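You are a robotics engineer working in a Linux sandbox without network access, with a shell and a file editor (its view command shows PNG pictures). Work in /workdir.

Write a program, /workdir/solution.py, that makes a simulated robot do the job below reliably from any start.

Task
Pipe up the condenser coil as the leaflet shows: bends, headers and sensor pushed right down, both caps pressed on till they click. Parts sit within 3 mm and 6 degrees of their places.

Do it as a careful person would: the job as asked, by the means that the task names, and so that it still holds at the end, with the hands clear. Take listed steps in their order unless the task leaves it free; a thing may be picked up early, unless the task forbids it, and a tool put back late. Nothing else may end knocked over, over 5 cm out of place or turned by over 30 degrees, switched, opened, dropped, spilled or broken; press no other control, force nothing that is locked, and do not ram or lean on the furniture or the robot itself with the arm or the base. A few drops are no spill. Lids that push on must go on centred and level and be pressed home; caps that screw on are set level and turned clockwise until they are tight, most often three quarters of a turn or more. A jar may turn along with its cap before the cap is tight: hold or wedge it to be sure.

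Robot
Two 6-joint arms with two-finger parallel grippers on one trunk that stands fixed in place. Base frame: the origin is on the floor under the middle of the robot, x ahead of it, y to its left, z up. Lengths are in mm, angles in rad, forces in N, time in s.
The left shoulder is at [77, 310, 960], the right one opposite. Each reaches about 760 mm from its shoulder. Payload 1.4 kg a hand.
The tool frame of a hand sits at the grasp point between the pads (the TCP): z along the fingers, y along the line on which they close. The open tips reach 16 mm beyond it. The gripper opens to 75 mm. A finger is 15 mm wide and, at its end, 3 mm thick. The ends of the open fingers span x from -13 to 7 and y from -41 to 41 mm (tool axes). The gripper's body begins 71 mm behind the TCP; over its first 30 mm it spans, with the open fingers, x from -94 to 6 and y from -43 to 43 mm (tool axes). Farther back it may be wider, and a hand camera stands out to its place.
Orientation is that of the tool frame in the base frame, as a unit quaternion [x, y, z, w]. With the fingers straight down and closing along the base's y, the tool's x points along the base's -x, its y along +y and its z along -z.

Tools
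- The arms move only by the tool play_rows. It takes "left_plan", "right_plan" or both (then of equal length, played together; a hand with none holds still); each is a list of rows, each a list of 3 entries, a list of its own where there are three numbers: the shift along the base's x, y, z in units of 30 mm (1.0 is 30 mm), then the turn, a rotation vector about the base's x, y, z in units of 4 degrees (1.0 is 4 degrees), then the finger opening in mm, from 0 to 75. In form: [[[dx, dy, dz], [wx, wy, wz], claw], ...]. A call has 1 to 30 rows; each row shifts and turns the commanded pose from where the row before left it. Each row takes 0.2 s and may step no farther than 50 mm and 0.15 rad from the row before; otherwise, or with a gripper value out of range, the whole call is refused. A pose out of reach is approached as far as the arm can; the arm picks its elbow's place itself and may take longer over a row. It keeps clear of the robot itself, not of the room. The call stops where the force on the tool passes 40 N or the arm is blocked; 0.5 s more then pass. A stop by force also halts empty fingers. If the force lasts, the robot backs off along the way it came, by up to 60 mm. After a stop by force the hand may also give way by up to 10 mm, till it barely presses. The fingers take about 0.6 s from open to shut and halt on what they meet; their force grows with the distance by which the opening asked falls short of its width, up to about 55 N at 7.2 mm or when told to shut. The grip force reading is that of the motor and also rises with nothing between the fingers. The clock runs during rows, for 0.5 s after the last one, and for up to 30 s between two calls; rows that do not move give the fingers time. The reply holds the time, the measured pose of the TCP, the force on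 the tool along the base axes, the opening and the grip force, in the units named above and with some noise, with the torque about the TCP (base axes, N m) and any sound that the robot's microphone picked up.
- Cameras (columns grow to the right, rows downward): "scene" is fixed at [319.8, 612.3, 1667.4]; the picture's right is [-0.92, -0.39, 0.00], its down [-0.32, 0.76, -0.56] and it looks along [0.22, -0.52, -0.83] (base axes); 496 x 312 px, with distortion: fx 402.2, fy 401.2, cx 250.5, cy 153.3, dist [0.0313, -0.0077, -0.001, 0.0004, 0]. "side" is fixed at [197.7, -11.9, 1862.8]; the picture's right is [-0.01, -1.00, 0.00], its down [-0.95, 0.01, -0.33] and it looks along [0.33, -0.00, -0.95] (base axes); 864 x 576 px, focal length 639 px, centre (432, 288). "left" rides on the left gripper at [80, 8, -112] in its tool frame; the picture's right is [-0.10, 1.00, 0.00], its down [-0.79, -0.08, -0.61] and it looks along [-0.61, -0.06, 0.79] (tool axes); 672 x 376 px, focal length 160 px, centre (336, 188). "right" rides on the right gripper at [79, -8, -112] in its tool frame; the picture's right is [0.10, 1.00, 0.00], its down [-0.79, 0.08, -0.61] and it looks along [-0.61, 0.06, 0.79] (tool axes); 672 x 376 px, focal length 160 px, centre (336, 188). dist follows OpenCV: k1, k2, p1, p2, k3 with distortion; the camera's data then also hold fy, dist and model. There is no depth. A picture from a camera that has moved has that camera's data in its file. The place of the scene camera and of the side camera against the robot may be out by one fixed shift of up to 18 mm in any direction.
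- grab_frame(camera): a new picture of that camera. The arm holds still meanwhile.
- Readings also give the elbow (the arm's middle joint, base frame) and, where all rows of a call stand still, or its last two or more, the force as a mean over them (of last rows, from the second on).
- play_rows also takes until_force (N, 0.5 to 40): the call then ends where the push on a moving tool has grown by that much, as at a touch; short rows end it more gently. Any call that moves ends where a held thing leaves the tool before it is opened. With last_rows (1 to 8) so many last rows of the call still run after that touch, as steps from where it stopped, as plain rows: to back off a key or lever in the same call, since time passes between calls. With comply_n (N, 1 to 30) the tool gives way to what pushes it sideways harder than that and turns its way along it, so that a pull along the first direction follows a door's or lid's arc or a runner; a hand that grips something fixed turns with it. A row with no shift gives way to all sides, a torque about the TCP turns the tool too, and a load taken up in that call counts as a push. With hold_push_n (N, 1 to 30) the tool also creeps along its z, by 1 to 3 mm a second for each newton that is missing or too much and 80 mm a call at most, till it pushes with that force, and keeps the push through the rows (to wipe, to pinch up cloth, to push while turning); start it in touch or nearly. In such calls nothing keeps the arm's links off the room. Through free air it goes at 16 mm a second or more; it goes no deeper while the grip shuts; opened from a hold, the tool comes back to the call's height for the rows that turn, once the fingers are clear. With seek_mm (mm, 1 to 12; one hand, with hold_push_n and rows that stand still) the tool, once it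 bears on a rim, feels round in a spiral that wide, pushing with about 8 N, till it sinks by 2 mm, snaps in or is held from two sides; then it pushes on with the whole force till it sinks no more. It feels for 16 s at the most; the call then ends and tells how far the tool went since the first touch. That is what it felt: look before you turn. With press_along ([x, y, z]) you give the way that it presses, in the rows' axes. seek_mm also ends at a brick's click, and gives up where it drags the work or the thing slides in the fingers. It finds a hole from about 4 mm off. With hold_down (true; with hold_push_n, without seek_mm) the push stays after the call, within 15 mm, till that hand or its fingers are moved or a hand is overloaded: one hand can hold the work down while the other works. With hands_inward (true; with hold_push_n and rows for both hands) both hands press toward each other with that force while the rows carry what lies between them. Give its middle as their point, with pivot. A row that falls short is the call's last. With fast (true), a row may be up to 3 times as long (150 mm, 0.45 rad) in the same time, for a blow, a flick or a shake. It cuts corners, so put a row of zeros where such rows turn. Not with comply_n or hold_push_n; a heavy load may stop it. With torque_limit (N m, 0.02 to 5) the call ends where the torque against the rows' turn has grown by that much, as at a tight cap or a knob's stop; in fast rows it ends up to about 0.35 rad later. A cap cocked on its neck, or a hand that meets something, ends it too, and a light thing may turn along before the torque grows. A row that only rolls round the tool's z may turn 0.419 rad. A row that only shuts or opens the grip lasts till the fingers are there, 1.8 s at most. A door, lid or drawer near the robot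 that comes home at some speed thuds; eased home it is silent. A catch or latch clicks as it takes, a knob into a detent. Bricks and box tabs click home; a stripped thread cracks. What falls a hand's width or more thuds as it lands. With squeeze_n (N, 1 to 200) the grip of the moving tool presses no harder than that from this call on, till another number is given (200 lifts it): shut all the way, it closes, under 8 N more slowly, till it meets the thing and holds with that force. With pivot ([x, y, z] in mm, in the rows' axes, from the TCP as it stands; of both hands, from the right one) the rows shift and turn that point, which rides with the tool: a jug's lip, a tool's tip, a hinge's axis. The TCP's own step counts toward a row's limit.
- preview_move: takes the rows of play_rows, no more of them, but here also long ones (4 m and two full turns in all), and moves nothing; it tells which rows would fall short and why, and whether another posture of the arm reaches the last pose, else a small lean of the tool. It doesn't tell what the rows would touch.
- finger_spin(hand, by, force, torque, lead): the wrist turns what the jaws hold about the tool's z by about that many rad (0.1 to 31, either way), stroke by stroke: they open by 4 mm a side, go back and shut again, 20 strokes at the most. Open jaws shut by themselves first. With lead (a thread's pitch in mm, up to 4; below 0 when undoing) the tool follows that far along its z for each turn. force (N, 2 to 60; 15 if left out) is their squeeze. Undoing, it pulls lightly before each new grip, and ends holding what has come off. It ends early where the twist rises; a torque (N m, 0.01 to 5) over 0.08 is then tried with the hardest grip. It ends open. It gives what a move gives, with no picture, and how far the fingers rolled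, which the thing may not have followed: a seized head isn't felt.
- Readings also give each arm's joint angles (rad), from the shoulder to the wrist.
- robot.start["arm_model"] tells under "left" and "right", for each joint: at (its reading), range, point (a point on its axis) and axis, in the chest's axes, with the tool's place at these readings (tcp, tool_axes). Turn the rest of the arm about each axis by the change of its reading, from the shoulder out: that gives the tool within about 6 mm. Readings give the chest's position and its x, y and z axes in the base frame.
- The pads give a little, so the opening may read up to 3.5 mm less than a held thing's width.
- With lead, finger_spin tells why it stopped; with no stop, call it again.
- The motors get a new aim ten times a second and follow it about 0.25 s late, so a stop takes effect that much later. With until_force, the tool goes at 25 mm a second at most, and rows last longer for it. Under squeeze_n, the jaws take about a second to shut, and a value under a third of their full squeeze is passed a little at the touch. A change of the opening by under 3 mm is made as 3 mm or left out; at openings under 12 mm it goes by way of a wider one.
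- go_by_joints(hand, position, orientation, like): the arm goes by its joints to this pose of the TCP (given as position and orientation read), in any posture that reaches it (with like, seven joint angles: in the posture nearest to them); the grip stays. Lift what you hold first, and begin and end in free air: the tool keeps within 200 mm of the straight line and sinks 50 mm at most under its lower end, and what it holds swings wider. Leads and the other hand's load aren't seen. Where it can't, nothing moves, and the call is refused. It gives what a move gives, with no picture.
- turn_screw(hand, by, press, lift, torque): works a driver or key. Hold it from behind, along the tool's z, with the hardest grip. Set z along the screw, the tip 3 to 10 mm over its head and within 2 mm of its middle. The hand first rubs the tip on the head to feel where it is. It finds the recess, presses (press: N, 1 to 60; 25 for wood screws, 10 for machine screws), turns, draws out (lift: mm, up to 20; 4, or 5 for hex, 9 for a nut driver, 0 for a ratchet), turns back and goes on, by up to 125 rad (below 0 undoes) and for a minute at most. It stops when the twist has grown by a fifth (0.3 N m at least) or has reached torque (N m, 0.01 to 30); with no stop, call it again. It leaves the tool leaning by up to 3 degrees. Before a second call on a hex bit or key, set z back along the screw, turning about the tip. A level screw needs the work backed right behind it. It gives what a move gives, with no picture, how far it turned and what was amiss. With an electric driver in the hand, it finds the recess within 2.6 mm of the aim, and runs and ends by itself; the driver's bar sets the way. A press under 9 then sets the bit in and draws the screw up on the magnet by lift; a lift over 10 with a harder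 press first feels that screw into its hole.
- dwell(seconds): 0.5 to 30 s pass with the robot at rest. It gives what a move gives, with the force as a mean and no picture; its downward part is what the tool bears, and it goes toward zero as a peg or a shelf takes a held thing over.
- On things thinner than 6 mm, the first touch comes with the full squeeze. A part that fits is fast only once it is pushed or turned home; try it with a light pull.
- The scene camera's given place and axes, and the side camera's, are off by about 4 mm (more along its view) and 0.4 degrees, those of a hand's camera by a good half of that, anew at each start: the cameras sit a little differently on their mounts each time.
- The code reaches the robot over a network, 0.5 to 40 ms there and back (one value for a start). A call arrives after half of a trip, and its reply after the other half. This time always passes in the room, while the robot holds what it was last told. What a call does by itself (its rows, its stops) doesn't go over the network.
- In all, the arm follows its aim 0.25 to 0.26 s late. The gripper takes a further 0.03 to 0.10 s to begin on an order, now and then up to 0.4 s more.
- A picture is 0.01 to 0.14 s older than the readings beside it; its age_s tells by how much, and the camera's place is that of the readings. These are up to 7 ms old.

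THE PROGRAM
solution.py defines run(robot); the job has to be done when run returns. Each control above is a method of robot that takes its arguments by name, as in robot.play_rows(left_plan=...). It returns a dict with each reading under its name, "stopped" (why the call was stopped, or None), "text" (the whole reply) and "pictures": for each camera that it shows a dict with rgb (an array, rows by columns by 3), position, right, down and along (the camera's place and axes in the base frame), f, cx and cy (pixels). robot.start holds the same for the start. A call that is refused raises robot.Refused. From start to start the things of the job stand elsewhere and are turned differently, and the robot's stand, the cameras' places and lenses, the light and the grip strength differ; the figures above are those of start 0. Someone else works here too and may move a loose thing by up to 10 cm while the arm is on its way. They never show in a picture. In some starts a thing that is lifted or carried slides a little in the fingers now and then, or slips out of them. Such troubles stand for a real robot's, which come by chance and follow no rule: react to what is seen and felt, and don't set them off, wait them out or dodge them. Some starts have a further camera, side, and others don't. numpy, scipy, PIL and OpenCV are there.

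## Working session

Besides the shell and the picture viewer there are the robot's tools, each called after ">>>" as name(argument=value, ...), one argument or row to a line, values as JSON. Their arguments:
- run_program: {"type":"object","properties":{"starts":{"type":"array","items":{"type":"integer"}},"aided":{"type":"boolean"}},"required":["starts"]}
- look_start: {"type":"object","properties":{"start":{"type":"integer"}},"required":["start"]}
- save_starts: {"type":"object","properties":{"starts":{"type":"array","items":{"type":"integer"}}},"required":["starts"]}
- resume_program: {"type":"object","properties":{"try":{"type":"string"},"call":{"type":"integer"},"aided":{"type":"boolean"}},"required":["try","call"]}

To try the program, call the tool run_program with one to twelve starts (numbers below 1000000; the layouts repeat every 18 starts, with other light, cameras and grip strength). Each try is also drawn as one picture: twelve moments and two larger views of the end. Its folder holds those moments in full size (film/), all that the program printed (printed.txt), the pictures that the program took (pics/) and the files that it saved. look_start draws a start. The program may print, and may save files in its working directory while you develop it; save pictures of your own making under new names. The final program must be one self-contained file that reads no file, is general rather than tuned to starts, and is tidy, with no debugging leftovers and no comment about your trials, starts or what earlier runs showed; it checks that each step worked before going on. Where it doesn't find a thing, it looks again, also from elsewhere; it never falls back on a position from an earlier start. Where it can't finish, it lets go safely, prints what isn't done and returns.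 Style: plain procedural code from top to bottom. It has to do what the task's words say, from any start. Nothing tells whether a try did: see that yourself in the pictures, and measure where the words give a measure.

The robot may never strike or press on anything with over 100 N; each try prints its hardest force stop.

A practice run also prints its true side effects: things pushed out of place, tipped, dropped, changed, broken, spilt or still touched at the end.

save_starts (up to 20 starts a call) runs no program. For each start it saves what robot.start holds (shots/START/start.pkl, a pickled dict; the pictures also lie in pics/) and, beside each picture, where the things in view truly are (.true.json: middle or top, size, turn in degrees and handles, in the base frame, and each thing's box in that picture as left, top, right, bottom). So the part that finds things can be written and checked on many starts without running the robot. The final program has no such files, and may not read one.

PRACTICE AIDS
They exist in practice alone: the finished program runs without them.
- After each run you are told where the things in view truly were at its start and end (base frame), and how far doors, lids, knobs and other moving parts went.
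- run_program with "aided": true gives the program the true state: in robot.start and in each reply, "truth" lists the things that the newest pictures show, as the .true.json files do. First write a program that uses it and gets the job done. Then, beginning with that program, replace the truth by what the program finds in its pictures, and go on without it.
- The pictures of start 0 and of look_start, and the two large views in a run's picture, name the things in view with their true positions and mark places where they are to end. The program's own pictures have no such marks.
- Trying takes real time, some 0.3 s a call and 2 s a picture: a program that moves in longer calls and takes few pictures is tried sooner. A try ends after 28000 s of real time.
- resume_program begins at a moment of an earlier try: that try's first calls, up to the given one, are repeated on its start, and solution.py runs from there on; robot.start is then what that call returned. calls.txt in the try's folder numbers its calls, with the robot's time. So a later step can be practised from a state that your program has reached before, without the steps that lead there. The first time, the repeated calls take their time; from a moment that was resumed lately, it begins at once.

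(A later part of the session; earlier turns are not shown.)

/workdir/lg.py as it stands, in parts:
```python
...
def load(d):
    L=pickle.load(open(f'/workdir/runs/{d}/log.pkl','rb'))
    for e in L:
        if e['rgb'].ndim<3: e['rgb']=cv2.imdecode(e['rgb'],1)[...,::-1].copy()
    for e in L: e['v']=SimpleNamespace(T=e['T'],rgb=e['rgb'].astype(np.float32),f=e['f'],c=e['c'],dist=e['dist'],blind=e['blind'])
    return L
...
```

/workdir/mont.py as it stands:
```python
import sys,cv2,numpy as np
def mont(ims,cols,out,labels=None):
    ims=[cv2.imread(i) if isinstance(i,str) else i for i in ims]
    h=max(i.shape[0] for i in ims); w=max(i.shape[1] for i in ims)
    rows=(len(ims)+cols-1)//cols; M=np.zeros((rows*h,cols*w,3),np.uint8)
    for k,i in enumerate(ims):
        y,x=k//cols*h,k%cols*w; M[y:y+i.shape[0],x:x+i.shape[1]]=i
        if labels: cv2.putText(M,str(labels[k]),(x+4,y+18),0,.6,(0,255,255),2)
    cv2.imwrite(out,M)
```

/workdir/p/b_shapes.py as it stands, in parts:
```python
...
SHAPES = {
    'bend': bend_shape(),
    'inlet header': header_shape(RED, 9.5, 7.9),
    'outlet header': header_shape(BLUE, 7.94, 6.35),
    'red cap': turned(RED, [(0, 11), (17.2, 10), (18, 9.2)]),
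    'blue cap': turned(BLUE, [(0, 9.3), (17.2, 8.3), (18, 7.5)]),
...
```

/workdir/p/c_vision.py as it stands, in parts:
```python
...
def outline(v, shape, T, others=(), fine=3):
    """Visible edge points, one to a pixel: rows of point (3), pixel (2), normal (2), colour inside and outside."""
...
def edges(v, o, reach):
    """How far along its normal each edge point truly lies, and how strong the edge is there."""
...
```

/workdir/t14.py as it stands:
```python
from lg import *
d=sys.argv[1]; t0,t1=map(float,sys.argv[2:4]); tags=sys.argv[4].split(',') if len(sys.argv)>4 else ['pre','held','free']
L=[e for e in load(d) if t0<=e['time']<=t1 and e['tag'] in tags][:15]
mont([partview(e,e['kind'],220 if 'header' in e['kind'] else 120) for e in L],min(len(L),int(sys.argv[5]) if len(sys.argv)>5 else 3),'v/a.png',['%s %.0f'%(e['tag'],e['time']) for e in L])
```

>>> run_program(
  starts=[101,104,111,113],
)

```text
start 101: the program ran to its end; ended at 1240 s after 397 calls; force stops 0; side effects: none; picture: runs/025_start101/film.png
truly, at the start (base frame, mm): copper coil bend middle [509.0, 306.0, 766.0], turned -7.0 degrees; copper coil bend middle [504.0, 265.0, 766.0], turned -7.0 degrees; copper coil bend middle [499.0, 223.0, 766.0], turned -7.0 degrees; copper coil bend middle [493.0, 181.0, 766.0], turned -7.0 degrees; copper coil bend middle [488.0, 140.0, 766.0], turned -7.0 degrees; copper coil bend middle [483.0, 98.0, 766.0], turned -7.0 degrees; copper coil bend middle [477.0, 56.0, 766.0], turned -7.0 degrees; copper coil bend middle [472.0, 15.0, 766.0], turned -7.0 degrees; copper coil bend middle [466.0, -27.0, 766.0], turned -7.0 degrees; copper coil bend middle [461.0, -69.0, 766.0], turned -7.0 degrees; inlet header middle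 [724.0, 366.0, 793.0], turned -26.0 degrees; outlet header middle [579.0, -152.0, 793.0], turned -4.0 degrees; yellow coil sensor middle [666.0, -325.0, 767.0], turned 164.0 degrees; red header cap middle [542.0, 383.0, 749.0], turned -41.0 degrees; blue header cap middle [718.0, -301.0, 749.0], turned -24.0 degrees
truly, at the end (base frame, mm): copper coil bend middle [638.0, 234.0, 862.0], turned -29.0 degrees; copper coil bend middle [639.0, 81.0, 862.0], turned -30.0 degrees; copper coil bend middle [672.0, 119.0, 862.0], turned 30.0 degrees; copper coil bend middle [688.0, 185.0, 862.0], turned 90.0 degrees; copper coil bend middle [655.0, 14.0, 862.0], turned -90.0 degrees; copper coil bend middle [622.0, 186.0, 862.0], turned 90.0 degrees; copper coil bend middle [672.0, -33.0, 862.0], turned 30.0 degrees; copper coil bend middle [688.0, 33.0, 862.0], turned 89.0 degrees; copper coil bend middle [655.0, 167.0, 862.0], turned 90.0 degrees; copper coil bend middle [622.0, 33.0, 862.0], turned 90.0 degrees; inlet header middle [688.0, 167.0, 889.0], turned -90.0 degrees; outlet header middle [622.0, 52.0, 889.0], turned 90.0 degrees; yellow coil sensor middle [682.0, -75.0, 862.0], turned -107.0 degrees; red header cap middle [688.0, 167.0, 931.0], turned -56.0 degrees; blue header cap middle [622.0, 52.0, 931.0], turned -9.0 degrees; bend holder block middle [485.0, 119.0, 747.0], turned -97.0 degrees
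done 111111111011110 1240.2

start 104: the program ran to its end; ended at 1647 s after 539 calls; force stops 0; side effects: none; picture: runs/025_start104/film.png
truly, at the start (base frame, mm): copper coil bend middle [491.0, 319.0, 766.0], turned -2.0 degrees; copper coil bend middle [489.0, 277.0, 766.0], turned -2.0 degrees; copper coil bend middle [488.0, 235.0, 766.0], turned -2.0 degrees; copper coil bend middle [486.0, 193.0, 766.0], turned -2.0 degrees; copper coil bend middle [484.0, 151.0, 766.0], turned -2.0 degrees; copper coil bend middle [482.0, 110.0, 766.0], turned -2.0 degrees; copper coil bend middle [481.0, 68.0, 766.0], turned -2.0 degrees; copper coil bend middle [479.0, 26.0, 766.0], turned -2.0 degrees; copper coil bend middle [477.0, -16.0, 766.0], turned -2.0 degrees; copper coil bend middle [472.0, -112.0, 761.0], turned 176.0 degrees; inlet header middle [678.0, 357.0, 793.0], turned 7.0 degrees; outlet header middle [679.0, -170.0, 793.0], turned -6.0 degrees; yellow coil sensor middle [477.0, -313.0, 767.0], turned -86.0 degrees; red header cap middle [797.0, 432.0, 749.0], turned 105.0 degrees; blue header cap middle [786.0, -268.0, 749.0], turned -160.0 degrees; bend holder block middle [483.0, 131.0, 747.0], turned -92.0 degrees
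truly, at the end (base frame, mm): copper coil bend middle [672.0, 119.0, 862.0], turned 30.0 degrees; copper coil bend middle [655.0, 167.0, 862.0], turned -90.0 degrees; copper coil bend middle [688.0, 33.0, 862.0], turned 90.0 degrees; copper coil bend middle [688.0, 186.0, 862.0], turned 90.0 degrees; copper coil bend middle [639.0, 81.0, 862.0], turned -30.0 degrees; copper coil bend middle [638.0, 234.0, 862.0], turned -30.0 degrees; copper coil bend middle [622.0, 186.0, 862.0], turned 90.0 degrees; copper coil bend middle [672.0, -33.0, 862.0], turned 30.0 degrees; copper coil bend middle [622.0, 33.0, 862.0], turned -90.0 degrees; copper coil bend middle [655.0, 15.0, 862.0], turned 90.0 degrees; inlet header middle [688.0, 167.0, 889.0], turned 90.0 degrees; outlet header middle [622.0, 52.0, 889.0], turned 90.0 degrees; yellow coil sensor middle [678.0, -71.0, 862.0], turned -58.0 degrees; red header cap middle [771.0, 431.0, 749.0], turned 113.0 degrees; blue header cap middle [622.0, 52.0, 931.0], turned -150.0 degrees; bend holder block middle [482.0, 131.0, 747.0], turned -92.0 degrees
red cap: the part is out of reach 1052.3 []
red cap: the part is out of reach 1131.7 []
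red cap: the part is out of reach 1206.8 []
red cap: the part is out of reach 1282.8 []
done 111010110010010 1646.6

start 111: the program ran to its end; ended at 1583 s after 529 calls; force stops 0; side effects: none; picture: runs/025_start111/film.png
truly, at the start (base frame, mm): copper coil bend middle [482.0, 182.0, 761.0], turned 100.0 degrees; copper coil bend middle [482.0, 87.0, 766.0], turned 3.0 degrees; copper coil bend middle [485.0, 46.0, 766.0], turned 3.0 degrees; copper coil bend middle [487.0, 4.0, 766.0], turned 3.0 degrees; copper coil bend middle [490.0, -38.0, 766.0], turned 3.0 degrees; copper coil bend middle [492.0, -80.0, 766.0], turned 3.0 degrees; copper coil bend middle [495.0, -122.0, 766.0], turned 3.0 degrees; copper coil bend middle [497.0, -164.0, 766.0], turned 3.0 degrees; copper coil bend middle [500.0, -206.0, 766.0], turned 3.0 degrees; copper coil bend middle [502.0, -248.0, 766.0], turned 3.0 degrees; inlet header middle [708.0, 255.0, 793.0], turned -20.0 degrees; outlet header middle [683.0, -265.0, 793.0], turned 9.0 degrees; yellow coil sensor middle [486.0, -394.0, 767.0], turned -92.0 degrees; red header cap middle [561.0, 242.0, 749.0], turned -120.0 degrees; blue header cap middle [765.0, -412.0, 749.0], turned -10.0 degrees
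truly, at the end (base frame, mm): copper coil bend middle [639.0, 133.0, 862.0], turned 150.0 degrees; copper coil bend middle [688.0, 86.0, 862.0], turned 90.0 degrees; copper coil bend middle [622.0, 86.0, 862.0], turned 90.0 degrees; copper coil bend middle [622.0, -67.0, 862.0], turned -90.0 degrees; copper coil bend middle [655.0, 66.0, 862.0], turned 90.0 degrees; copper coil bend middle [671.0, -133.0, 862.0], turned 30.0 degrees; copper coil bend middle [655.0, -86.0, 862.0], turned -90.0 degrees; copper coil bend middle [688.0, -66.0, 862.0], turned -90.0 degrees; copper coil bend middle [639.0, -19.0, 862.0], turned 150.0 degrees; copper coil bend middle [671.0, 19.0, 862.0], turned 30.0 degrees; inlet header middle [688.0, 67.0, 889.0], turned -90.0 degrees; outlet header middle [622.0, -48.0, 889.0], turned 90.0 degrees; yellow coil sensor middle [685.0, -167.0, 862.0], turned -48.0 degrees; red header cap middle [561.0, 242.0, 749.0], turned -120.0 degrees; blue header cap middle [622.0, -48.0, 931.0], turned -12.0 degrees; sensor holder block middle [620.0, -345.0, 747.0], turned -90.0 degrees
red cap: the part is out of reach 1078.8 []
red cap: the part is out of reach 1155.3 []
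red cap: the part is out of reach 1227.8 []
red cap: the part is out of reach 1301.9 []
done 010111111110011 1582.8

start 113: the program ran to its end; ended at 3201 s after 1085 calls; force stops 9, the hardest at 172 N; side effects: none; picture: runs/025_start113/film.png
truly, at the start (base frame, mm): copper coil bend middle [471.0, 221.0, 766.0], turned 2.0 degrees; copper coil bend middle [473.0, 179.0, 766.0], turned 2.0 degrees; copper coil bend middle [475.0, 137.0, 766.0], turned 2.0 degrees; copper coil bend middle [476.0, 95.0, 766.0], turned 2.0 degrees; copper coil bend middle [478.0, 54.0, 766.0], turned 2.0 degrees; copper coil bend middle [480.0, 12.0, 766.0], turned 2.0 degrees; copper coil bend middle [482.0, -30.0, 766.0], turned 2.0 degrees; copper coil bend middle [484.0, -72.0, 766.0], turned 2.0 degrees; copper coil bend middle [485.0, -114.0, 766.0], turned 2.0 degrees; copper coil bend middle [487.0, -156.0, 766.0], turned 2.0 degrees; inlet header middle [611.0, 305.0, 793.0], turned 12.0 degrees; outlet header middle [614.0, -259.0, 793.0], turned 2.0 degrees; yellow coil sensor middle [456.0, -242.0, 767.0], turned 98.0 degrees; red header cap middle [782.0, 357.0, 749.0], turned 95.0 degrees; blue header cap middle [770.0, -311.0, 749.0], turned -45.0 degrees
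truly, at the end (base frame, mm): copper coil bend middle [672.0, -133.0, 862.0], turned -151.0 degrees; copper coil bend middle [688.0, 86.0, 862.0], turned 90.0 degrees; copper coil bend middle [622.0, 86.0, 862.0], turned 90.0 degrees; copper coil bend middle [655.0, 66.0, 862.0], turned 90.0 degrees; copper coil bend middle [639.0, 133.0, 862.0], turned -30.0 degrees; copper coil bend middle [639.0, -19.0, 862.0], turned -30.0 degrees; copper coil bend middle [671.0, 19.0, 862.0], turned 30.0 degrees; copper coil bend middle [621.0, -67.0, 862.0], turned -90.0 degrees; copper coil bend middle [655.0, -86.0, 862.0], turned -90.0 degrees; copper coil bend middle [688.0, -67.0, 862.0], turned -90.0 degrees; inlet header middle [688.0, 66.0, 889.0], turned -90.0 degrees; outlet header middle [642.0, -49.0, 886.0], turned 78.0 degrees; yellow coil sensor middle [684.0, -176.0, 862.0], turned 143.0 degrees; red header cap middle [688.0, 66.0, 931.0], turned 41.0 degrees; blue header cap middle [408.0, -223.0, 749.0], turned -68.0 degrees; header holder block middle [606.0, 303.0, 747.0], turned -79.0 degrees
bend: the part could not be lifted 180.2 []
outlet header: the part does not sit right 1392.6 []
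outlet header: the part does not sit right 1717.5 []
blue cap: a pose is out of reach 2411.6 []
blue cap: a pose is out of reach 2731.2 []
blue cap: the part is not where it was 2846.2 []
blue cap: the part is not where it was 2934.6 []
done 111111111110101 3201.3
```

```bash
cd /workdir; grep -n -E "^PLAN|: the|: a|wiggled|slid|stood|STOP|lack|stroke" runs/025_start113/notes.txt | cut -c1-175
```

```text
2:PLAN 57s  bend left 87 [486. 199. 746.] tilt 52 cant 0 50.8 margin [33. 27.] gap [4. 4.]
22:PLAN 154s  bend right 92 [ 499. -137.  745.] tilt 52 cant 0 50.8 margin [29. 24.] gap [2. 4.]
29:    STOP stopped in row 12 (right hand): the held thing left the tool; the commanded pose is now the measured one
30:bend: the part could not be lifted 180.2 []
32:PLAN 241s  bend right 112 [ 484. -124.  754.] tilt 56 cant 0 50.8 margin [49. 38.] gap [6. 4.]
51:PLAN 321s  bend left 73 [489. 115. 746.] tilt 46 cant 0 50.8 margin [44. 26.] gap [4. 2.]
80:PLAN 412s  bend right 78 [497. -95. 746.] tilt 44 cant 0 50.8 margin [42. 30.] gap [2. 2.]
93:    slid 0.49 97 False [ 0.28 -0.59  0.04 -0.28  1.63  0.65]
94:    slid 0.55 104 False [-0.54 -0.42  0.3  -0.22 10.26  0.26]
98:    slid 0.52 89 False [-0.33 -0.44  0.84 -0.35  1.33  0.39]
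99:    slid 0.58 104 False [-0.87 -0.53  0.57 -0.28 11.84  0.54]
105:    slid 0.43 71 False [-0.24 -0.37  0.57  0.03  1.01 -0.07]
106:    slid 0.56 95 True [-1.32 -0.26  0.77 -0.2  12.58  0.29]
110:    slid 0.56 103 False [ 0.14 -0.16 -0.28 -0.19 -0.33  0.17]
111:    slid 0.53 97 False [ 0.18 -0.16 -0.24 -0.21 -1.18  0.18]
116:PLAN 514s  bend left 94 [487. 157. 746.] tilt 38 cant 0 50.8 margin [46. 30.] gap [2. 4.]
141:PLAN 596s  bend right 94 [495. -53. 746.] tilt 38 cant 0 50.8 margin [49. 26.] gap [2. 4.]
156:    slid 0.52 53 False [-0.06 -0.74  1.92  0.14  0.62 -0.17]
157:    slid 0.74 68 True [-0.92 -0.63  2.21  0.32 14.71 -0.01]
163:    slid 0.58 75 False [-1.64  0.16  0.78  0.   -0.21  0.11]
164:    slid 0.73 73 True [  4.6    0.24   3.45   0.2  -16.33  -0.18]
168:    slid 0.53 60 False [-3.71 -0.39 -2.86  0.36  0.21 -0.35]
169:    slid 0.69 71 True [-3.41 -0.4  -3.48  0.35  9.95 -0.18]
177:PLAN 695s  bend left 111 [491.  73. 746.] tilt 39 cant 0 12.7 margin [65. 35.] gap [6. 6.]
198:PLAN 764s  bend right 108 [494. -11. 746.] tilt 60 cant 0 12.7 margin [55. 38.] gap [6. 6.]
217:    wiggled [0.26 1.76 5.61] [-0.81 -0.38]
219:PLAN 855s  bend left 106 [492.  31. 746.] tilt 51 cant 0 12.7 margin [54. 31.] gap [4. 6.]
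240:PLAN 933s VIA [400.   0.] bend left 117 [484. 241. 746.] tilt 0 cant 0 12.7 margin [34. 33.] gap [ 4. 12.]
252:    stood [-1.91  0.76 -2.57] [ 0.61 -0.06]
253:PLAN 993s  bend right 120 [398.   1. 740.] tilt 45 cant 0 12.7 margin [66. 33.] gap [6. 6.]
280:PLAN 1075s  inlet header left 166 [625. 324. 746.] tilt 65 cant 0 15.8 margin [36. 27.] gap [ 4. 12.]
288:    stroke [796.39 375.91] [-30.12  13.48  -0.  ] -14.11
298:    stroke [774.24 385.4 ] [-24.37  19.16  -0.  ] -3.18
324:PLAN 1224s  outlet header right 170 [ 626. -241.  745.] tilt 60 cant 0 12.7 margin [31. 81.] gap [ 6. 12.]
331:    stroke [ 781.58 -292.53] [-28.75  16.2   -0.  ] 40.59
341:    stroke [ 767.15 -281.02] [-30.15   7.22  -0.  ] 31.54
364:    wiggled [-0.52 -0.99  3.  ] [-0.3   0.36]
367:outlet header: the part does not sit right 1392.6 []
369:PLAN 1454s  outlet header right 121 [635. -29. 841.] tilt 63 cant 0 12.7 margin [65. 63.] gap [6. 6.]
378:    slid 0.7 498 True [-0.3  -1.79  1.53  0.85 -6.41  0.97]
390:    wiggled [-3.13 -2.    9.58] [ 0.59 -0.44]
395:    slid 0.68 468 True [-0.14 -0.41  1.99  1.16 -6.92  1.53]
409:    wiggled [-4.85  0.32 10.57] [0.16 0.61]
425:    wiggled [-2.58 -2.77  9.94] [ 0.2  -0.48]
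436:    wiggled [-3.55 -0.21  1.06] [1.01 0.56]
439:outlet header: the part does not sit right 1717.5 []
441:PLAN 1779s  outlet header left 126 [636. -29. 840.] tilt 60 cant 0 12.7 margin [46. 72.] gap [4. 2.]
464:    wiggled [-0.68  0.48 10.8 ] [-0.54 -0.52]
488:    wiggled [-2.87  1.35 10.98] [-0.37 -0.3 ]
505:    wiggled [-5.56  4.99 -1.01] [ 1.57 -0.56]
508:PLAN 2021s  red cap left 110 [755. 401. 741.] tilt 52 cant 0 22 margin [24. 13.] gap [6. 8.]
543:PLAN 2139s  blue cap right 120 [ 750. -271.  739.] tilt 46 cant 0 18 margin [14. 39.] gap [4. 8.]
568:    wiggled [ 1.6  -2.36 13.49] [-0.32  0.4 ]
586:    wiggled [-15.48  -8.47 -17.01] [5.06 2.99]
592:    STOP stopped in row 4 (right hand): the force on the tool passed its limit at 172 N (the readings are from after th
594:    STOP stopped in row 4 (right hand): the force on the tool passed its limit at 66 N (the readings are from after the
596:    STOP stopped in row 25 (right hand): the force on the tool passed its limit at 40 N (the readings are from after th
598:    slid 0.61 46 True [ 0.17 -0.25  3.77  0.16  0.03 -0.05]
603:    slid 0.5 39 False [-0.6  -0.01  1.03  0.04 -0.18 -0.01]
604:    slid 0.49 39 False [-0.23 -0.05  1.11  0.05 -2.4  -0.01]
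608:    slid 0.54 40 False [ 0.19 -0.02  0.01  0.1  -0.77 -0.06]
609:    slid 0.6 47 False [-0.03  0.06  1.04  0.09 -4.28 -0.09]
621:    slid 0.51 36 False [-2.35  0.08 -4.96  0.28 -2.26 -0.26]
622:    slid 0.92 76 True [ -2.35   0.31  -2.26   0.09 -21.33  -0.24]
624:blue cap: a pose is out of reach 2411.6 []
628:    stood [-10.68  -0.75  -2.41] [ 1.98 -0.11]
630:PLAN 2500s  blue cap right 132 [ 414. -208.  739.] tilt 44 cant 0 18 margin [48. 30.] gap [4. 8.]
638:    slid 0.58 42 True [-0.81 -0.31  5.29  0.2   1.53 -0.17]
642:    slid 0.74 55 True [-1.93  0.26  2.57 -0.1   1.7  -0.05]
648:    slid 0.62 40 False [-3.12 -0.05  2.18  0.15  1.46 -0.1 ]
649:    slid 0.88 57 True [-2.97 -0.15  0.91  0.15  7.55 -0.02]
658:    STOP stopped in row 6 (right hand): the force on the tool passed its limit at 40 N (the readings are from after the
660:    STOP stopped in row 4 (right hand): the force on the tool passed its limit at 136 N (the readings are from after th
662:    STOP stopped in row 16 (right hand): the force on the tool passed its limit at 44 N (the readings are from after th
664:    slid 0.08 5 False [ 0.98 -0.01  0.56 -0.01 -0.02  0.03]
665:    slid 0.34 24 False [ -5.92   0.02  -6.97  -0.03 -26.33   0.01]
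672:    slid 0.16 10 False [ 1.05 -0.03  0.69 -0.03  0.01  0.1 ]
673:    slid 0.26 18 False [ -4.9    0.08  -7.03  -0.07 -25.47  -0.03]
677:    slid 0.14 8 False [-3.34 -0.09 -1.45  0.05 -0.11  0.06]
678:    slid 0.47 25 False [-11.46   0.05  -7.38  -0.01 -10.64  -0.05]
687:    STOP stopped in row 4 (right hand): the force on the tool passed its limit at 62 N (the readings are from after the
689:    STOP stopped in row 5 (right hand): the force on the tool passed its limit at 69 N (the readings are from after the
691:    STOP stopped in row 2 (right hand): the force on the tool passed its limit at 44 N (the readings are from after the
693:    slid 0.14 9 False [-0.17 -0.01 -0.06 -0.01 -0.02  0.02]
694:    slid 0.44 29 False [ -5.25   0.16  -7.6   -0.18 -26.98  -0.01]
699:    slid 0.21 13 False [-0.03 -0.04  0.15 -0.03 -0.08  0.11]
700:    slid 0.57 39 True [ -5.11   0.07  -7.46  -0.05 -27.87  -0.02]
702:blue cap: a pose is out of reach 2731.2 []
704:    slid 0.46 32 False [-3.38 -0.17 -3.47 -0.16 -0.69  0.26]
705:    slid 0.52 38 False [ -2.28  -0.25  -2.78  -0.23 -10.06   0.39]
708:    slid 0.45 31 False [ 0.51  0.12 -0.17  0.03 -0.28 -0.15]
709:    slid 0.49 36 False [ 1.49  0.11  0.72  0.   -4.92 -0.13]
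710:    stood [-4.37 -0.54  3.36] [ 0.91 -0.12]
712:PLAN 2831s  blue cap right 141 [ 421. -203.  740.] tilt 52 cant 0 18 margin [43. 44.] gap [4. 8.]
714:blue cap: the part is not where it was 2846.2 []
716:PLAN 2908s  blue cap right 145 [ 421. -203.  740.] tilt 48 cant 0 18 margin [41. 40.] gap [4. 8.]
722:blue cap: the part is not where it was 2934.6 []
724:PLAN 2995s  sensor right 128 [ 467. -223.  740.] tilt 49 cant 0 16 margin [51. 39.] gap [12.  2.]
743:    wiggled [-13.57  -4.55   0.2 ] [3.57 1.25]
```

View /workdir/runs/025_start113/film.png

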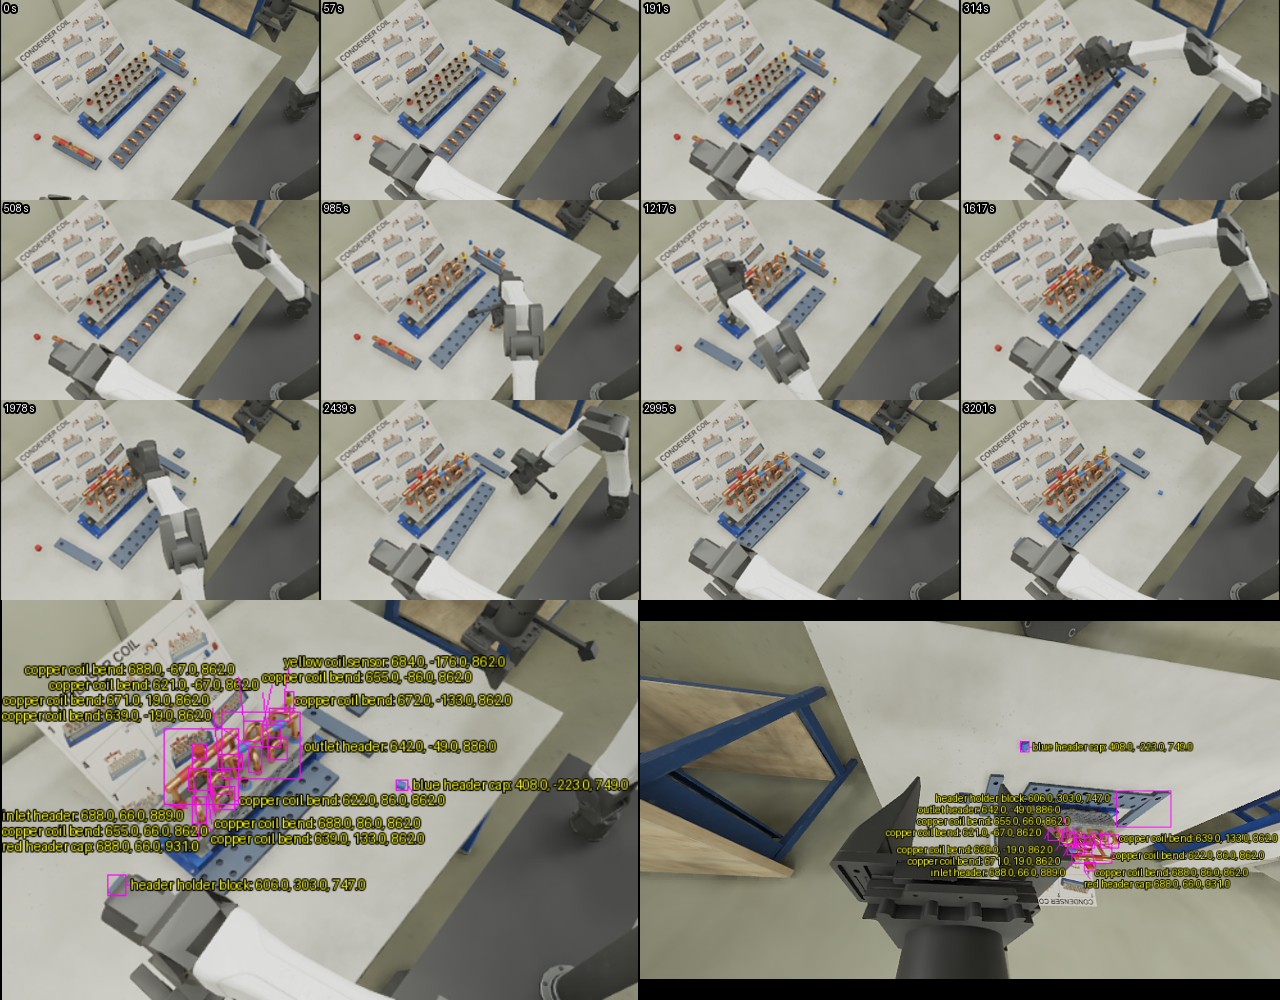

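```bash
cd /workdir; sed -n '349,368p;505,507p;543,597p' runs/025_start113/notes.txt | cut -c1-135; python3 t14.py 025_start113 1375 1395 free,held 4; cp v/a.png v/b.png;  python3 t14.py 025_start113 2165 2310 held,slid 5
```

```text
    settle [2.46 1.48 5.88]
    settle [2.24 0.1  2.15]
    down [-0.55 -1.45  1.17]
    pulled [-1.17 -0.81 -1.91]
    follow 1.0 111 [ 750.95 -270.22  740.52] [ 5.65  5.02 -0.08]
    held True [0.66 0.11 0.11] 0.65 461 [ 1.67 -0.76 -0.19  0.94 -1.89 -3.82] 11.6
    aim [-1.81 -0.79]
    settle [-1.54 -1.11  1.  ]
    held True [ 0.32  0.1  -0.19] 0.66 462 [ 1.42 -0.46 -0.3   0.73 -1.75 -3.64] 11.6
    hover [-1.48 -1.89  9.51] [ 0.66 -0.58]
    settle [ 0.41 -0.01 -0.42]
    held True [-0.2   1.18  0.05] 0.65 411 [ 1.56  0.19 -0.35  1.   -1.81 -2.63] 11.6
    hover [-0.2   0.47 -0.82] [ 0.46 -0.14]
    sunk [ 3.21 -0.54 13.26] [-1.18 -0.27]
    sunk [5.49 2.38 7.83] [-1.84 -0.52]
    wiggled [-0.52 -0.99  3.  ] [-0.3   0.36]
    seen outlet header True 0.51 243 [0.68 0.46 0.18] [10.3  -0.22]
    seen outlet header True 0.45 472 [ 1.24 -0.37 -0.23] [9.34 0.86]
outlet header: the part does not sit right 1392.6 []
    survey [] red 0.81 0.86 0 blu 0.86 0.84 0 sen 0.85 0.91 0
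    wiggled [-5.56  4.99 -1.01] [ 1.57 -0.56]
    seen outlet header True 0.54 318 [ 0.52 -0.87 -2.7 ] [2.57 1.28]
    seen outlet header True 0.51 475 [ 0.96  0.25 -1.55] [-0.13  1.4 ]
PLAN 2139s  blue cap right 120 [ 750. -271.  739.] tilt 46 cant 0 18 margin [14. 39.] gap [4. 8.]
    found 1.0 119 [ 1.18  0.74  0.12 -0.   -0.   -0.  ]
    settle [ 3.01  1.21 10.43]
    settle [ 2.19 -0.62  3.89]
    found 0.96 96 [ 0.24 -0.94  0.79  0.    0.03 -0.01] [21.24 -0.55 17.5 ]
    settle [ 1.8  -0.18  3.27]
    settle [-0.53 -1.06 -1.41]
    found 0.65 56 [ 0.34  0.16 -0.08  0.    0.01  0.02] [-1.69  1.26 -1.12]
    grip 17.3 18
    held True [ 0.32 -0.97  0.16] 0.62 39 [ 0.29 -0.69  0.36  0.36  0.63 -0.06] 17.3
    aim [-1.38 -0.64]
    settle [-0.14  0.98 -0.09]
    held True [-0.12 -0.22  0.21] 0.76 47 [ 0.27 -0.78  0.53  0.23  0.25 -0.05] 17.3
    hover [-0.11  1.    8.81] [-0.17  0.08]
    settle [ 0.52 -1.   -0.4 ]
    settle [ 0.05  0.08 -6.95]
    settle [-1.17 -1.17 -1.92]
    held True [ 0.11 -0.77  0.01] 0.63 41 [ 0.24 -0.69  0.63  0.66 -0.21 -0.06] 17.3
    hover [-1.13 -2.08 -2.38] [ 0.22 -0.26]
    settle [-2.29  2.24 -1.13]
    settle [-0.38  0.4   3.52]
    held True [-0.14 -0.64 -0.07] 0.67 44 [ 0.24 -0.72  0.45  0.29  0.18 -0.07] 17.3
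    hover [-0.25  0.18  3.03] [-0.04  0.41]
    sunk [ 2.05 -0.56 13.54] [-0.9  -0.27]
    sunk [ 2.59  0.84 13.06] [-1.34 -0.55]
    wiggled [ 1.6  -2.36 13.49] [-0.32  0.4 ]
    held True [-0.16 -0.38 -0.04] 0.68 46 [ 0.42 -0.47  0.05 -0.2   1.49 -0.08] 17.3
    aim [-2.66 -2.16]
    settle [-0.88 -0.27 -6.82]
    settle [1.05 1.41 7.39]
    settle [ 2.41 -1.1   1.38]
    held True [ 0.08 -0.2   0.05] 0.76 52 [ 0.22 -0.37  0.23  0.83  0.9   0.01] 17.3
    hover [ 2.06 -1.82  9.66] [ 0.12 -0.88]
    settle [0.16 0.6  7.21]
    settle [ 0.29 -1.46  1.29]
    settle [-1.19 -0.16 -1.12]
    held True [-0.14 -0.4  -0.22] 0.76 48 [ 0.2  -0.41 -0.24  0.37  0.99 -0.01] 17.3
    hover [-0.93 -1.2  -2.09] [-0.02  0.63]
    settle [ 0.11 -0.08 -2.38]
    held True [-0.3   0.54  0.19] 0.83 54 [ 0.19 -0.38 -0.4  -0.07  1.18 -0.01] 17.3
    hover [-0.37  0.35 -3.02] [-0.17  0.5 ]
    sunk [-1.38 -1.9  12.64] [-0.48 -0.03]
    sunk [ 1.34 -0.77 11.78] [-1.71 -0.48]
    wiggled [-15.48  -8.47 -17.01] [5.06 2.99]
    thrust 16 [-42.52 -21.24 -89.95] []
    thrust 20 [-38.68 -20.98 -86.05] []
    thrust 25 [-37.3  -24.06 -79.  ] []
    thrust 30 [-36.57 -25.58 -81.18] []
    thrust 38 [-28.42 -21.28 -79.89] []
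    STOP stopped in row 4 (right hand): the force on the tool passed its limit at 172 N (the readings are from after th
    thrust 46 [-138.53  -68.24 -167.51] []
    STOP stopped in row 4 (right hand): the force on the tool passed its limit at 66 N (the readings are from after the
    thrust 55 [-140.72  -68.84 -167.64] []
    STOP stopped in row 25 (right hand): the force on the tool passed its limit at 40 N (the readings are from after th
    held True [-0.85 -2.18  0.29] 0.21 15 [ 0.26 -0.46  0.28 -0.11  0.57 -0.07] 17.2
```

View /workdir/v/a.png

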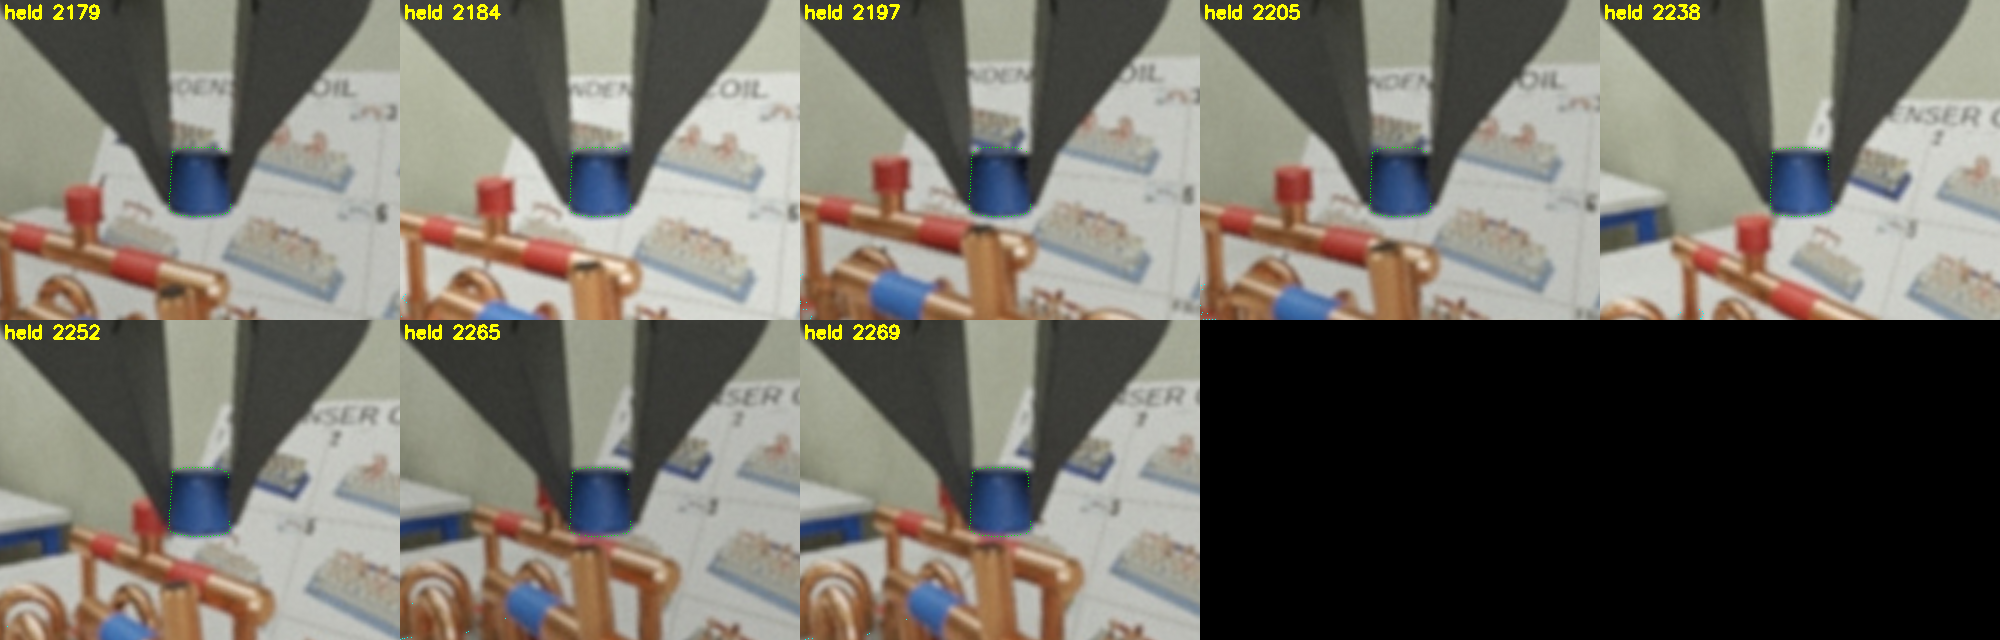

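```bash
cd /workdir; sed -n '22,30p;80,115p' runs/025_start113/notes.txt | grep -v settle | cut -c1-135; python3 - <<'E'
from lg import *
L=load('025_start113')
E=[e for e in L if (425<e['time']<500 or 612<e['time']<690) and e['tag'] in ('pre','held')]
E=[e for k,e in enumerate(E) if e['tag']=='held' or E[k+1]['tag']=='held'][:12]
ims=[]
for e in E:
    im=cv2.resize(e['rgb'][130:270,255:415,::-1],None,fx=2,fy=2,interpolation=cv2.INTER_CUBIC)
    o=outline(e['v'],SHAPES['bend'],e['Tp']); d,s=edges(e['v'],o,2)
    for p,a,b in zip(o[:,3:5],d,s): cv2.circle(im,(int((p[0]-255+.5)*2),int((p[1]-130+.5)*2)),0,(0,255,0) if abs(a)<.6 and b>4 else (0,0,255))
    ims.append(im)
mont(ims,6,'v/a.png',['%s %.0f'%(e['tag'],e['time']) for e in E])
E
```

```text
PLAN 154s  bend right 92 [ 499. -137.  745.] tilt 52 cant 0 50.8 margin [29. 24.] gap [2. 4.]
    found 0.69 98 [ 0.51 -0.09 -1.2  -0.01 -0.    0.13]
    found 0.5 52 [ 0.19  0.43 -0.04 -0.02  0.02  0.1 ] [14.81 -0.71 13.85]
    found 0.67 83 [-0.22  0.46  0.44  0.02 -0.01 -0.  ] [-0.87 -0.01  0.85]
    grip 49.1 50.8
    STOP stopped in row 12 (right hand): the held thing left the tool; the commanded pose is now the measured one
bend: the part could not be lifted 180.2 []
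PLAN 412s  bend right 78 [497. -95. 746.] tilt 44 cant 0 50.8 margin [42. 30.] gap [2. 2.]
    found 0.82 132 [-0.58  1.85 -1.05 -0.01 -0.02 -0.01]
    found 0.63 81 [-0.18 -0.21  0.58 -0.01  0.01  0.1 ] [15.86 -0.83 17.56]
    found 0.64 75 [ 0.38  0.65 -0.44 -0.03  0.03  0.14] [-1.78 -1.12  0.36]
    grip 49.3 50.8
    held True [ 0.12  0.18 -0.16] 0.62 137 [ 0.58 -0.1  -0.07 -0.42  0.24  0.04] 49.3
    aim [-1.72 -0.54]
    held True [ 0.36  0.52 -0.07] 0.49 95 [ 0.5  -0.06 -0.36 -0.36  1.13  0.35] 49.3
    slid 0.49 97 False [ 0.28 -0.59  0.04 -0.28  1.63  0.65]
    slid 0.55 104 False [-0.54 -0.42  0.3  -0.22 10.26  0.26]
    hover [-0.75 -0.01  4.61] [ 0.73 -0.24]
    held True [-0.24 -0.99  0.34] 0.55 99 [ 0.53  0.17 -0.34 -0.66  1.05  0.44] 49.3
    slid 0.52 89 False [-0.33 -0.44  0.84 -0.35  1.33  0.39]
    slid 0.58 104 False [-0.87 -0.53  0.57 -0.28 11.84  0.54]
    hover [ 0.52 -1.93  0.95] [0.45 0.24]
    held True [ 0.23 -0.73  0.45] 0.46 82 [ 0.37  0.24 -0.24 -0.63  1.04  0.37] 49.3
    slid 0.43 71 False [-0.24 -0.37  0.57  0.03  1.01 -0.07]
    slid 0.56 95 True [-1.32 -0.26  0.77 -0.2  12.58  0.29]
    hover [-2.94  1.84  1.09] [11.7   0.37]
    held True [ 0.09 -0.15  0.21] 0.53 96 [ 0.09 -0.05  0.06  0.28  0.49  0.42] 49.3
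    slid 0.56 103 False [ 0.14 -0.16 -0.28 -0.19 -0.33  0.17]
    slid 0.53 97 False [ 0.18 -0.16 -0.24 -0.21 -1.18  0.18]
    hover [ 0.31 -0.65 -0.42] [-0.26 -0.51]
    sunk [-1.4  -0.34  8.61] [-0.43 -0.15]
    sunk [-1.74  1.09  5.68] [-0.33  0.24]
    seen bend True 0.5 50 [-0.14  0.25  0.99] [-1.45  0.96]
```

View /workdir/v/a.png

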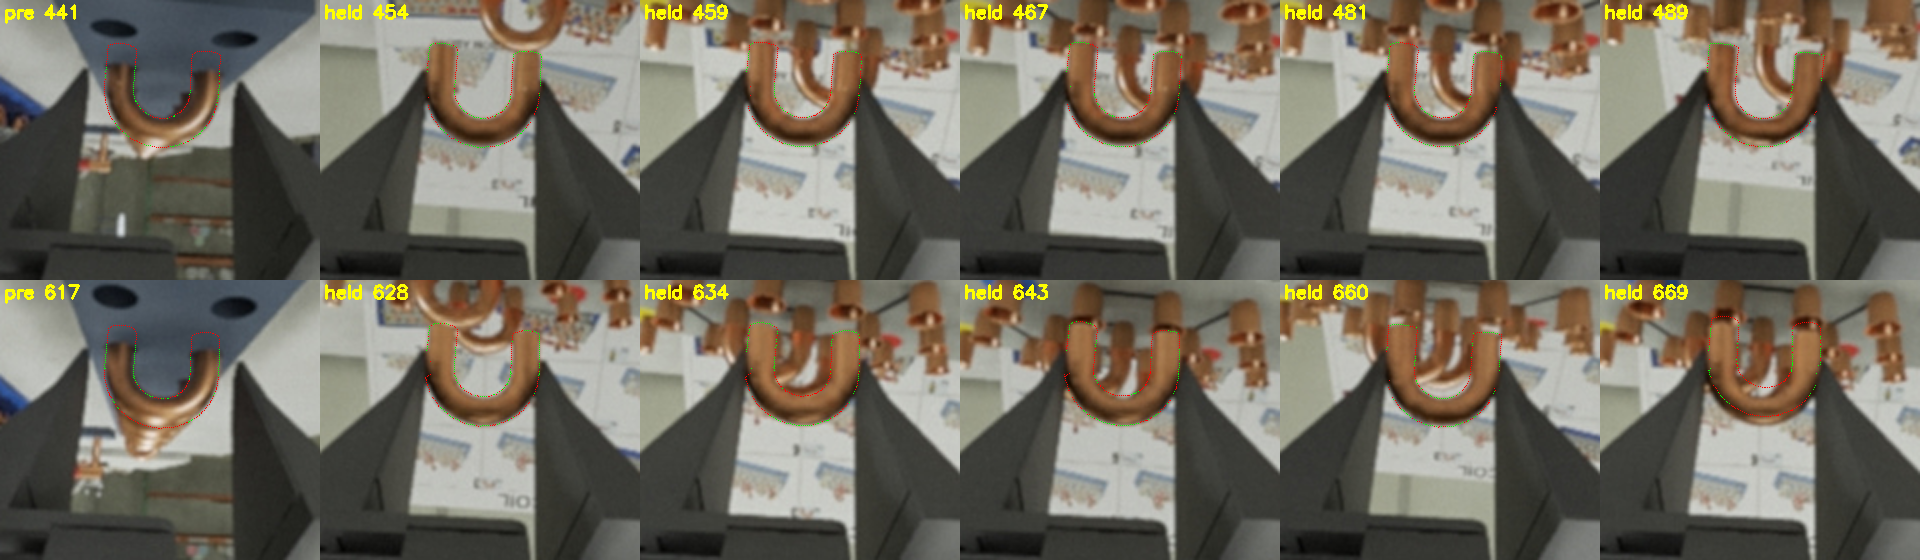

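```bash
cd /workdir; for r in 101 104 111; do echo == $r;  grep -E ": the|: a|wiggled|slid|stood|STOP|lack|stroke|centred|VIA" runs/025_start$r/notes.txt | cut -c1-130; tail -n 16 runs/025_start$r/notes.txt | grep seen | cut -c1-100; done
```

```text
== 101
    slid 0.55 117 True [-0.36  0.2  -1.85 -0.63  0.29  0.27]
    wiggled [2.29 1.98 2.  ] [-0.23  0.66]
    lack 202.77
    wiggled [-2.57 -2.77  0.97] [0.42 0.95]
    wiggled [-13.62  -9.23  -1.46] [3.77 1.76]
    centred [-13.25  -9.56   0.12] [3.75 1.79]
    centred [-2.32 -1.37 13.01] [-0.38  0.05]
    lack 9.4
    seen bend True 0.74 256 [ 0.11 -0.02  0.3 ] [ 1.   -1.55]
    seen bend True 0.63 143 [-0.05  0.18  0.6 ] [-0.32  0.29]
    seen bend True 0.7 159 [-0.03  0.18  1.65] [-1.01  0.6 ]
    seen bend True 0.44 85 [-0.04 -0.14  0.99] [ 1.32 -1.35]
    seen bend True 0.56 279 [0.27 0.2  0.69] [-0.08 -0.82]
    seen bend True 0.5 219 [-0.37 -0.27  0.77] [0.91 0.2 ]
    seen bend True 0.5 262 [-0.13 -0.04  0.44] [0.32 0.5 ]
    seen bend True 0.54 138 [-0.41 -0.14  0.51] [-0.83  0.06]
    seen bend True 0.42 109 [-0.08  0.22  0.88] [ 0.18 -0.22]
    seen bend True 0.16 34 [ 0.16 -0.07 -2.51] [-1.06  2.49]
    seen inlet header True 0.55 993 [ 0.83 -0.04  0.67] [-0.53  0.1 ]
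    seen outlet header True 0.41 714 [0.68 0.13 0.54] [-0.32  0.19]
    seen red cap True 0.67 227 [ 0.18 -0.06  0.09] [-1.24  0.31]
    seen blue cap True 0.58 261 [-0.34  0.5   0.03] [-0.28  0.05]
    seen sensor True 0.22 94 [0.11 0.19 3.54] [1.45 0.94]
== 104
    slid 0.52 101 False [-0.04 -0.47  3.02  0.35  0.56 -0.31]
    slid 0.59 110 True [-1.11 -0.48  4.3   0.41  7.39 -0.18]
    slid 0.61 98 False [-1.5  -0.16  1.19  0.17  0.52  0.  ]
    slid 0.59 87 False [-0.85  0.13 -0.59 -0.05  8.67  0.05]
    slid 0.58 116 False [ 0.17  0.21 -0.64 -0.39 -0.06 -0.09]
    slid 0.67 138 True [ 0.05  0.2  -0.18 -0.34 -1.9  -0.18]
    slid 0.52 97 False [-1.19 -0.07  3.61 -0.19  1.49  0.11]
    slid 0.61 123 False [-0.15 -0.3   3.58 -0.13  0.07  0.05]
    slid 0.7 73 True [ 0.83 -0.43  4.36 -0.06  0.57  0.1 ]
    slid 0.69 64 True [ 2.3   0.01  0.37 -0.38  0.07  0.12]
    slid 0.6 81 True [-5.35  0.4   0.48  0.19  1.07  0.05]
    slid 0.68 60 True [ 6.16 -0.05  2.92  0.05 -0.09  0.09]
    slid 0.54 91 False [-5.56  0.16 -3.58  0.32 -0.56 -0.54]
    slid 0.59 104 True [-4.89  0.3  -4.23  0.23 -4.89 -0.4 ]
    stroke [789.51 423.43] [-32.85   3.1   -0.  ] 49.6
    stroke [765.29 422.2 ] [-32.87   2.97  -0.  ] 39.83
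    stroke [ 774.65 -275.97] [-32.98  -1.11  -0.  ] -158.07
    stroke [ 750.3  -276.22] [-18.51   4.28  -0.  ] -178.03
red cap: the part is out of reach 1052.3 []
red cap: the part is out of reach 1131.7 []
red cap: the part is out of reach 1206.8 []
red cap: the part is out of reach 1282.8 []
    wiggled [-19.9  -13.71 -12.93] [5.86 2.51]
    centred [-19.46 -13.78 -12.36] [5.85 2.53]
    centred [-3.66 -1.96 10.43] [-0.23 -0.68]
    lack 10.58
    seen bend True 0.78 286 [-0.16  0.22  0.2 ] [0.12 0.26]
    seen bend True 0.5 68 [ 0.04 -0.08  0.67] [-0.48 -1.13]
    seen bend True 0.55 116 [ 0.15 -0.16  1.08] [ 0.6  -1.13]
    seen bend True 0.37 62 [ 0.24 -0.04  1.13] [ 1.08 -0.56]
    seen bend True 0.5 253 [-0.25 -0.46  1.03] [0.54 1.  ]
    seen bend True 0.39 149 [-0.69 -0.29  1.03] [ 0.2  -0.27]
    seen bend True 0.47 285 [-0.41  0.57  0.63] [-0.83  0.1 ]
    seen bend True 0.62 138 [-0.59  0.06  0.7 ] [-2.27  1.8 ]
    seen bend True 0.33 87 [0.45 0.14 0.81] [ 1.8  -1.66]
    seen bend True 0.13 35 [ 0.15 -0.06 -0.66] [ 2.37 -2.51]
    seen inlet header True 0.54 1136 [0.41 0.79 0.93] [-0.34 -0.11]
    seen outlet header True 0.36 637 [ 0.21 -0.57  0.39] [-0.3   0.31]
    seen blue cap True 0.58 258 [ 0.   -0.51  0.05] [-1.18 -1.19]
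    seen sensor True 0.13 51 [-0.39 -0.24  1.69] [-4.97 -3.13]
== 111
PLAN 664s VIA [ 370. -120.] bend right 117 [ 491. -205.  746.] tilt 0 cant 0 12.7 margin [27. 47.] gap [ 4. 12.]
    stood [-2.18 -0.62 -2.89] [ 0.41 -0.12]
    lack 301.53
    stroke [ 755.7  -409.46] [-30.16  13.39  -0.  ] 21.06
red cap: the part is out of reach 1078.8 []
red cap: the part is out of reach 1155.3 []
red cap: the part is out of reach 1227.8 []
red cap: the part is out of reach 1301.9 []
    slid 0.48 28 False [-1.42  0.56  2.12 -0.26 -0.11 -0.01]
    slid 0.61 34 True [-0.5   0.3   0.72 -0.11  5.5  -0.07]
    slid 0.46 26 False [-0.53  0.45  1.73 -0.35 -0.14  0.18]
    slid 0.45 43 False [ 2.63  0.43 -2.06 -0.3  25.    0.1 ]
    centred [ 1.15  0.66 10.8 ] [-0.59  0.25]
    seen sensor True 0.91 117 [0.11 0.25 0.4 ] [0.89 2.  ]
    seen bend False 0.4 174 [ 0.15 -0.08  0.26] [1.13 2.03]
    seen bend False 0.67 139 [-0.22  0.24  0.46] [ 0.6  -0.99]
    seen bend False 0.36 109 [ 0.27 -0.09  0.51] [ 0.51 -0.05]
    seen bend False 0.61 90 [0.02 0.16 2.02] [ 0.02 -0.19]
    seen bend False 0.47 222 [-0.35  0.26  0.83] [ 0.68 -1.15]
    seen bend False 0.42 186 [ 0.13 -0.39  0.94] [-0.21  0.26]
    seen bend False 0.56 323 [ 0.18 -0.11  0.69] [ 0.88 -0.07]
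    seen bend False 0.41 91 [ 0.09 -0.1  -0.15] [1.61 1.12]
    seen bend False 0.45 129 [ 0.11 -0.18  0.96] [ 0.6  -0.71]
    seen bend False 0.71 173 [-0.08  0.    0.15] [ 0.23 -0.  ]
    seen inlet header False 0.4 829 [-0.09  0.11  0.67] [-0.06  0.06]
    seen outlet header False 0.35 634 [-0.12 -0.01  0.43] [ 0.29 -0.04]
    seen blue cap False 0.49 196 [ 0.26 -0.03 -0.13] [-0.43 -0.03]
    seen sensor False 0.9 315 [-0.09 -0.07  0.44] [-0.16  0.07]
```

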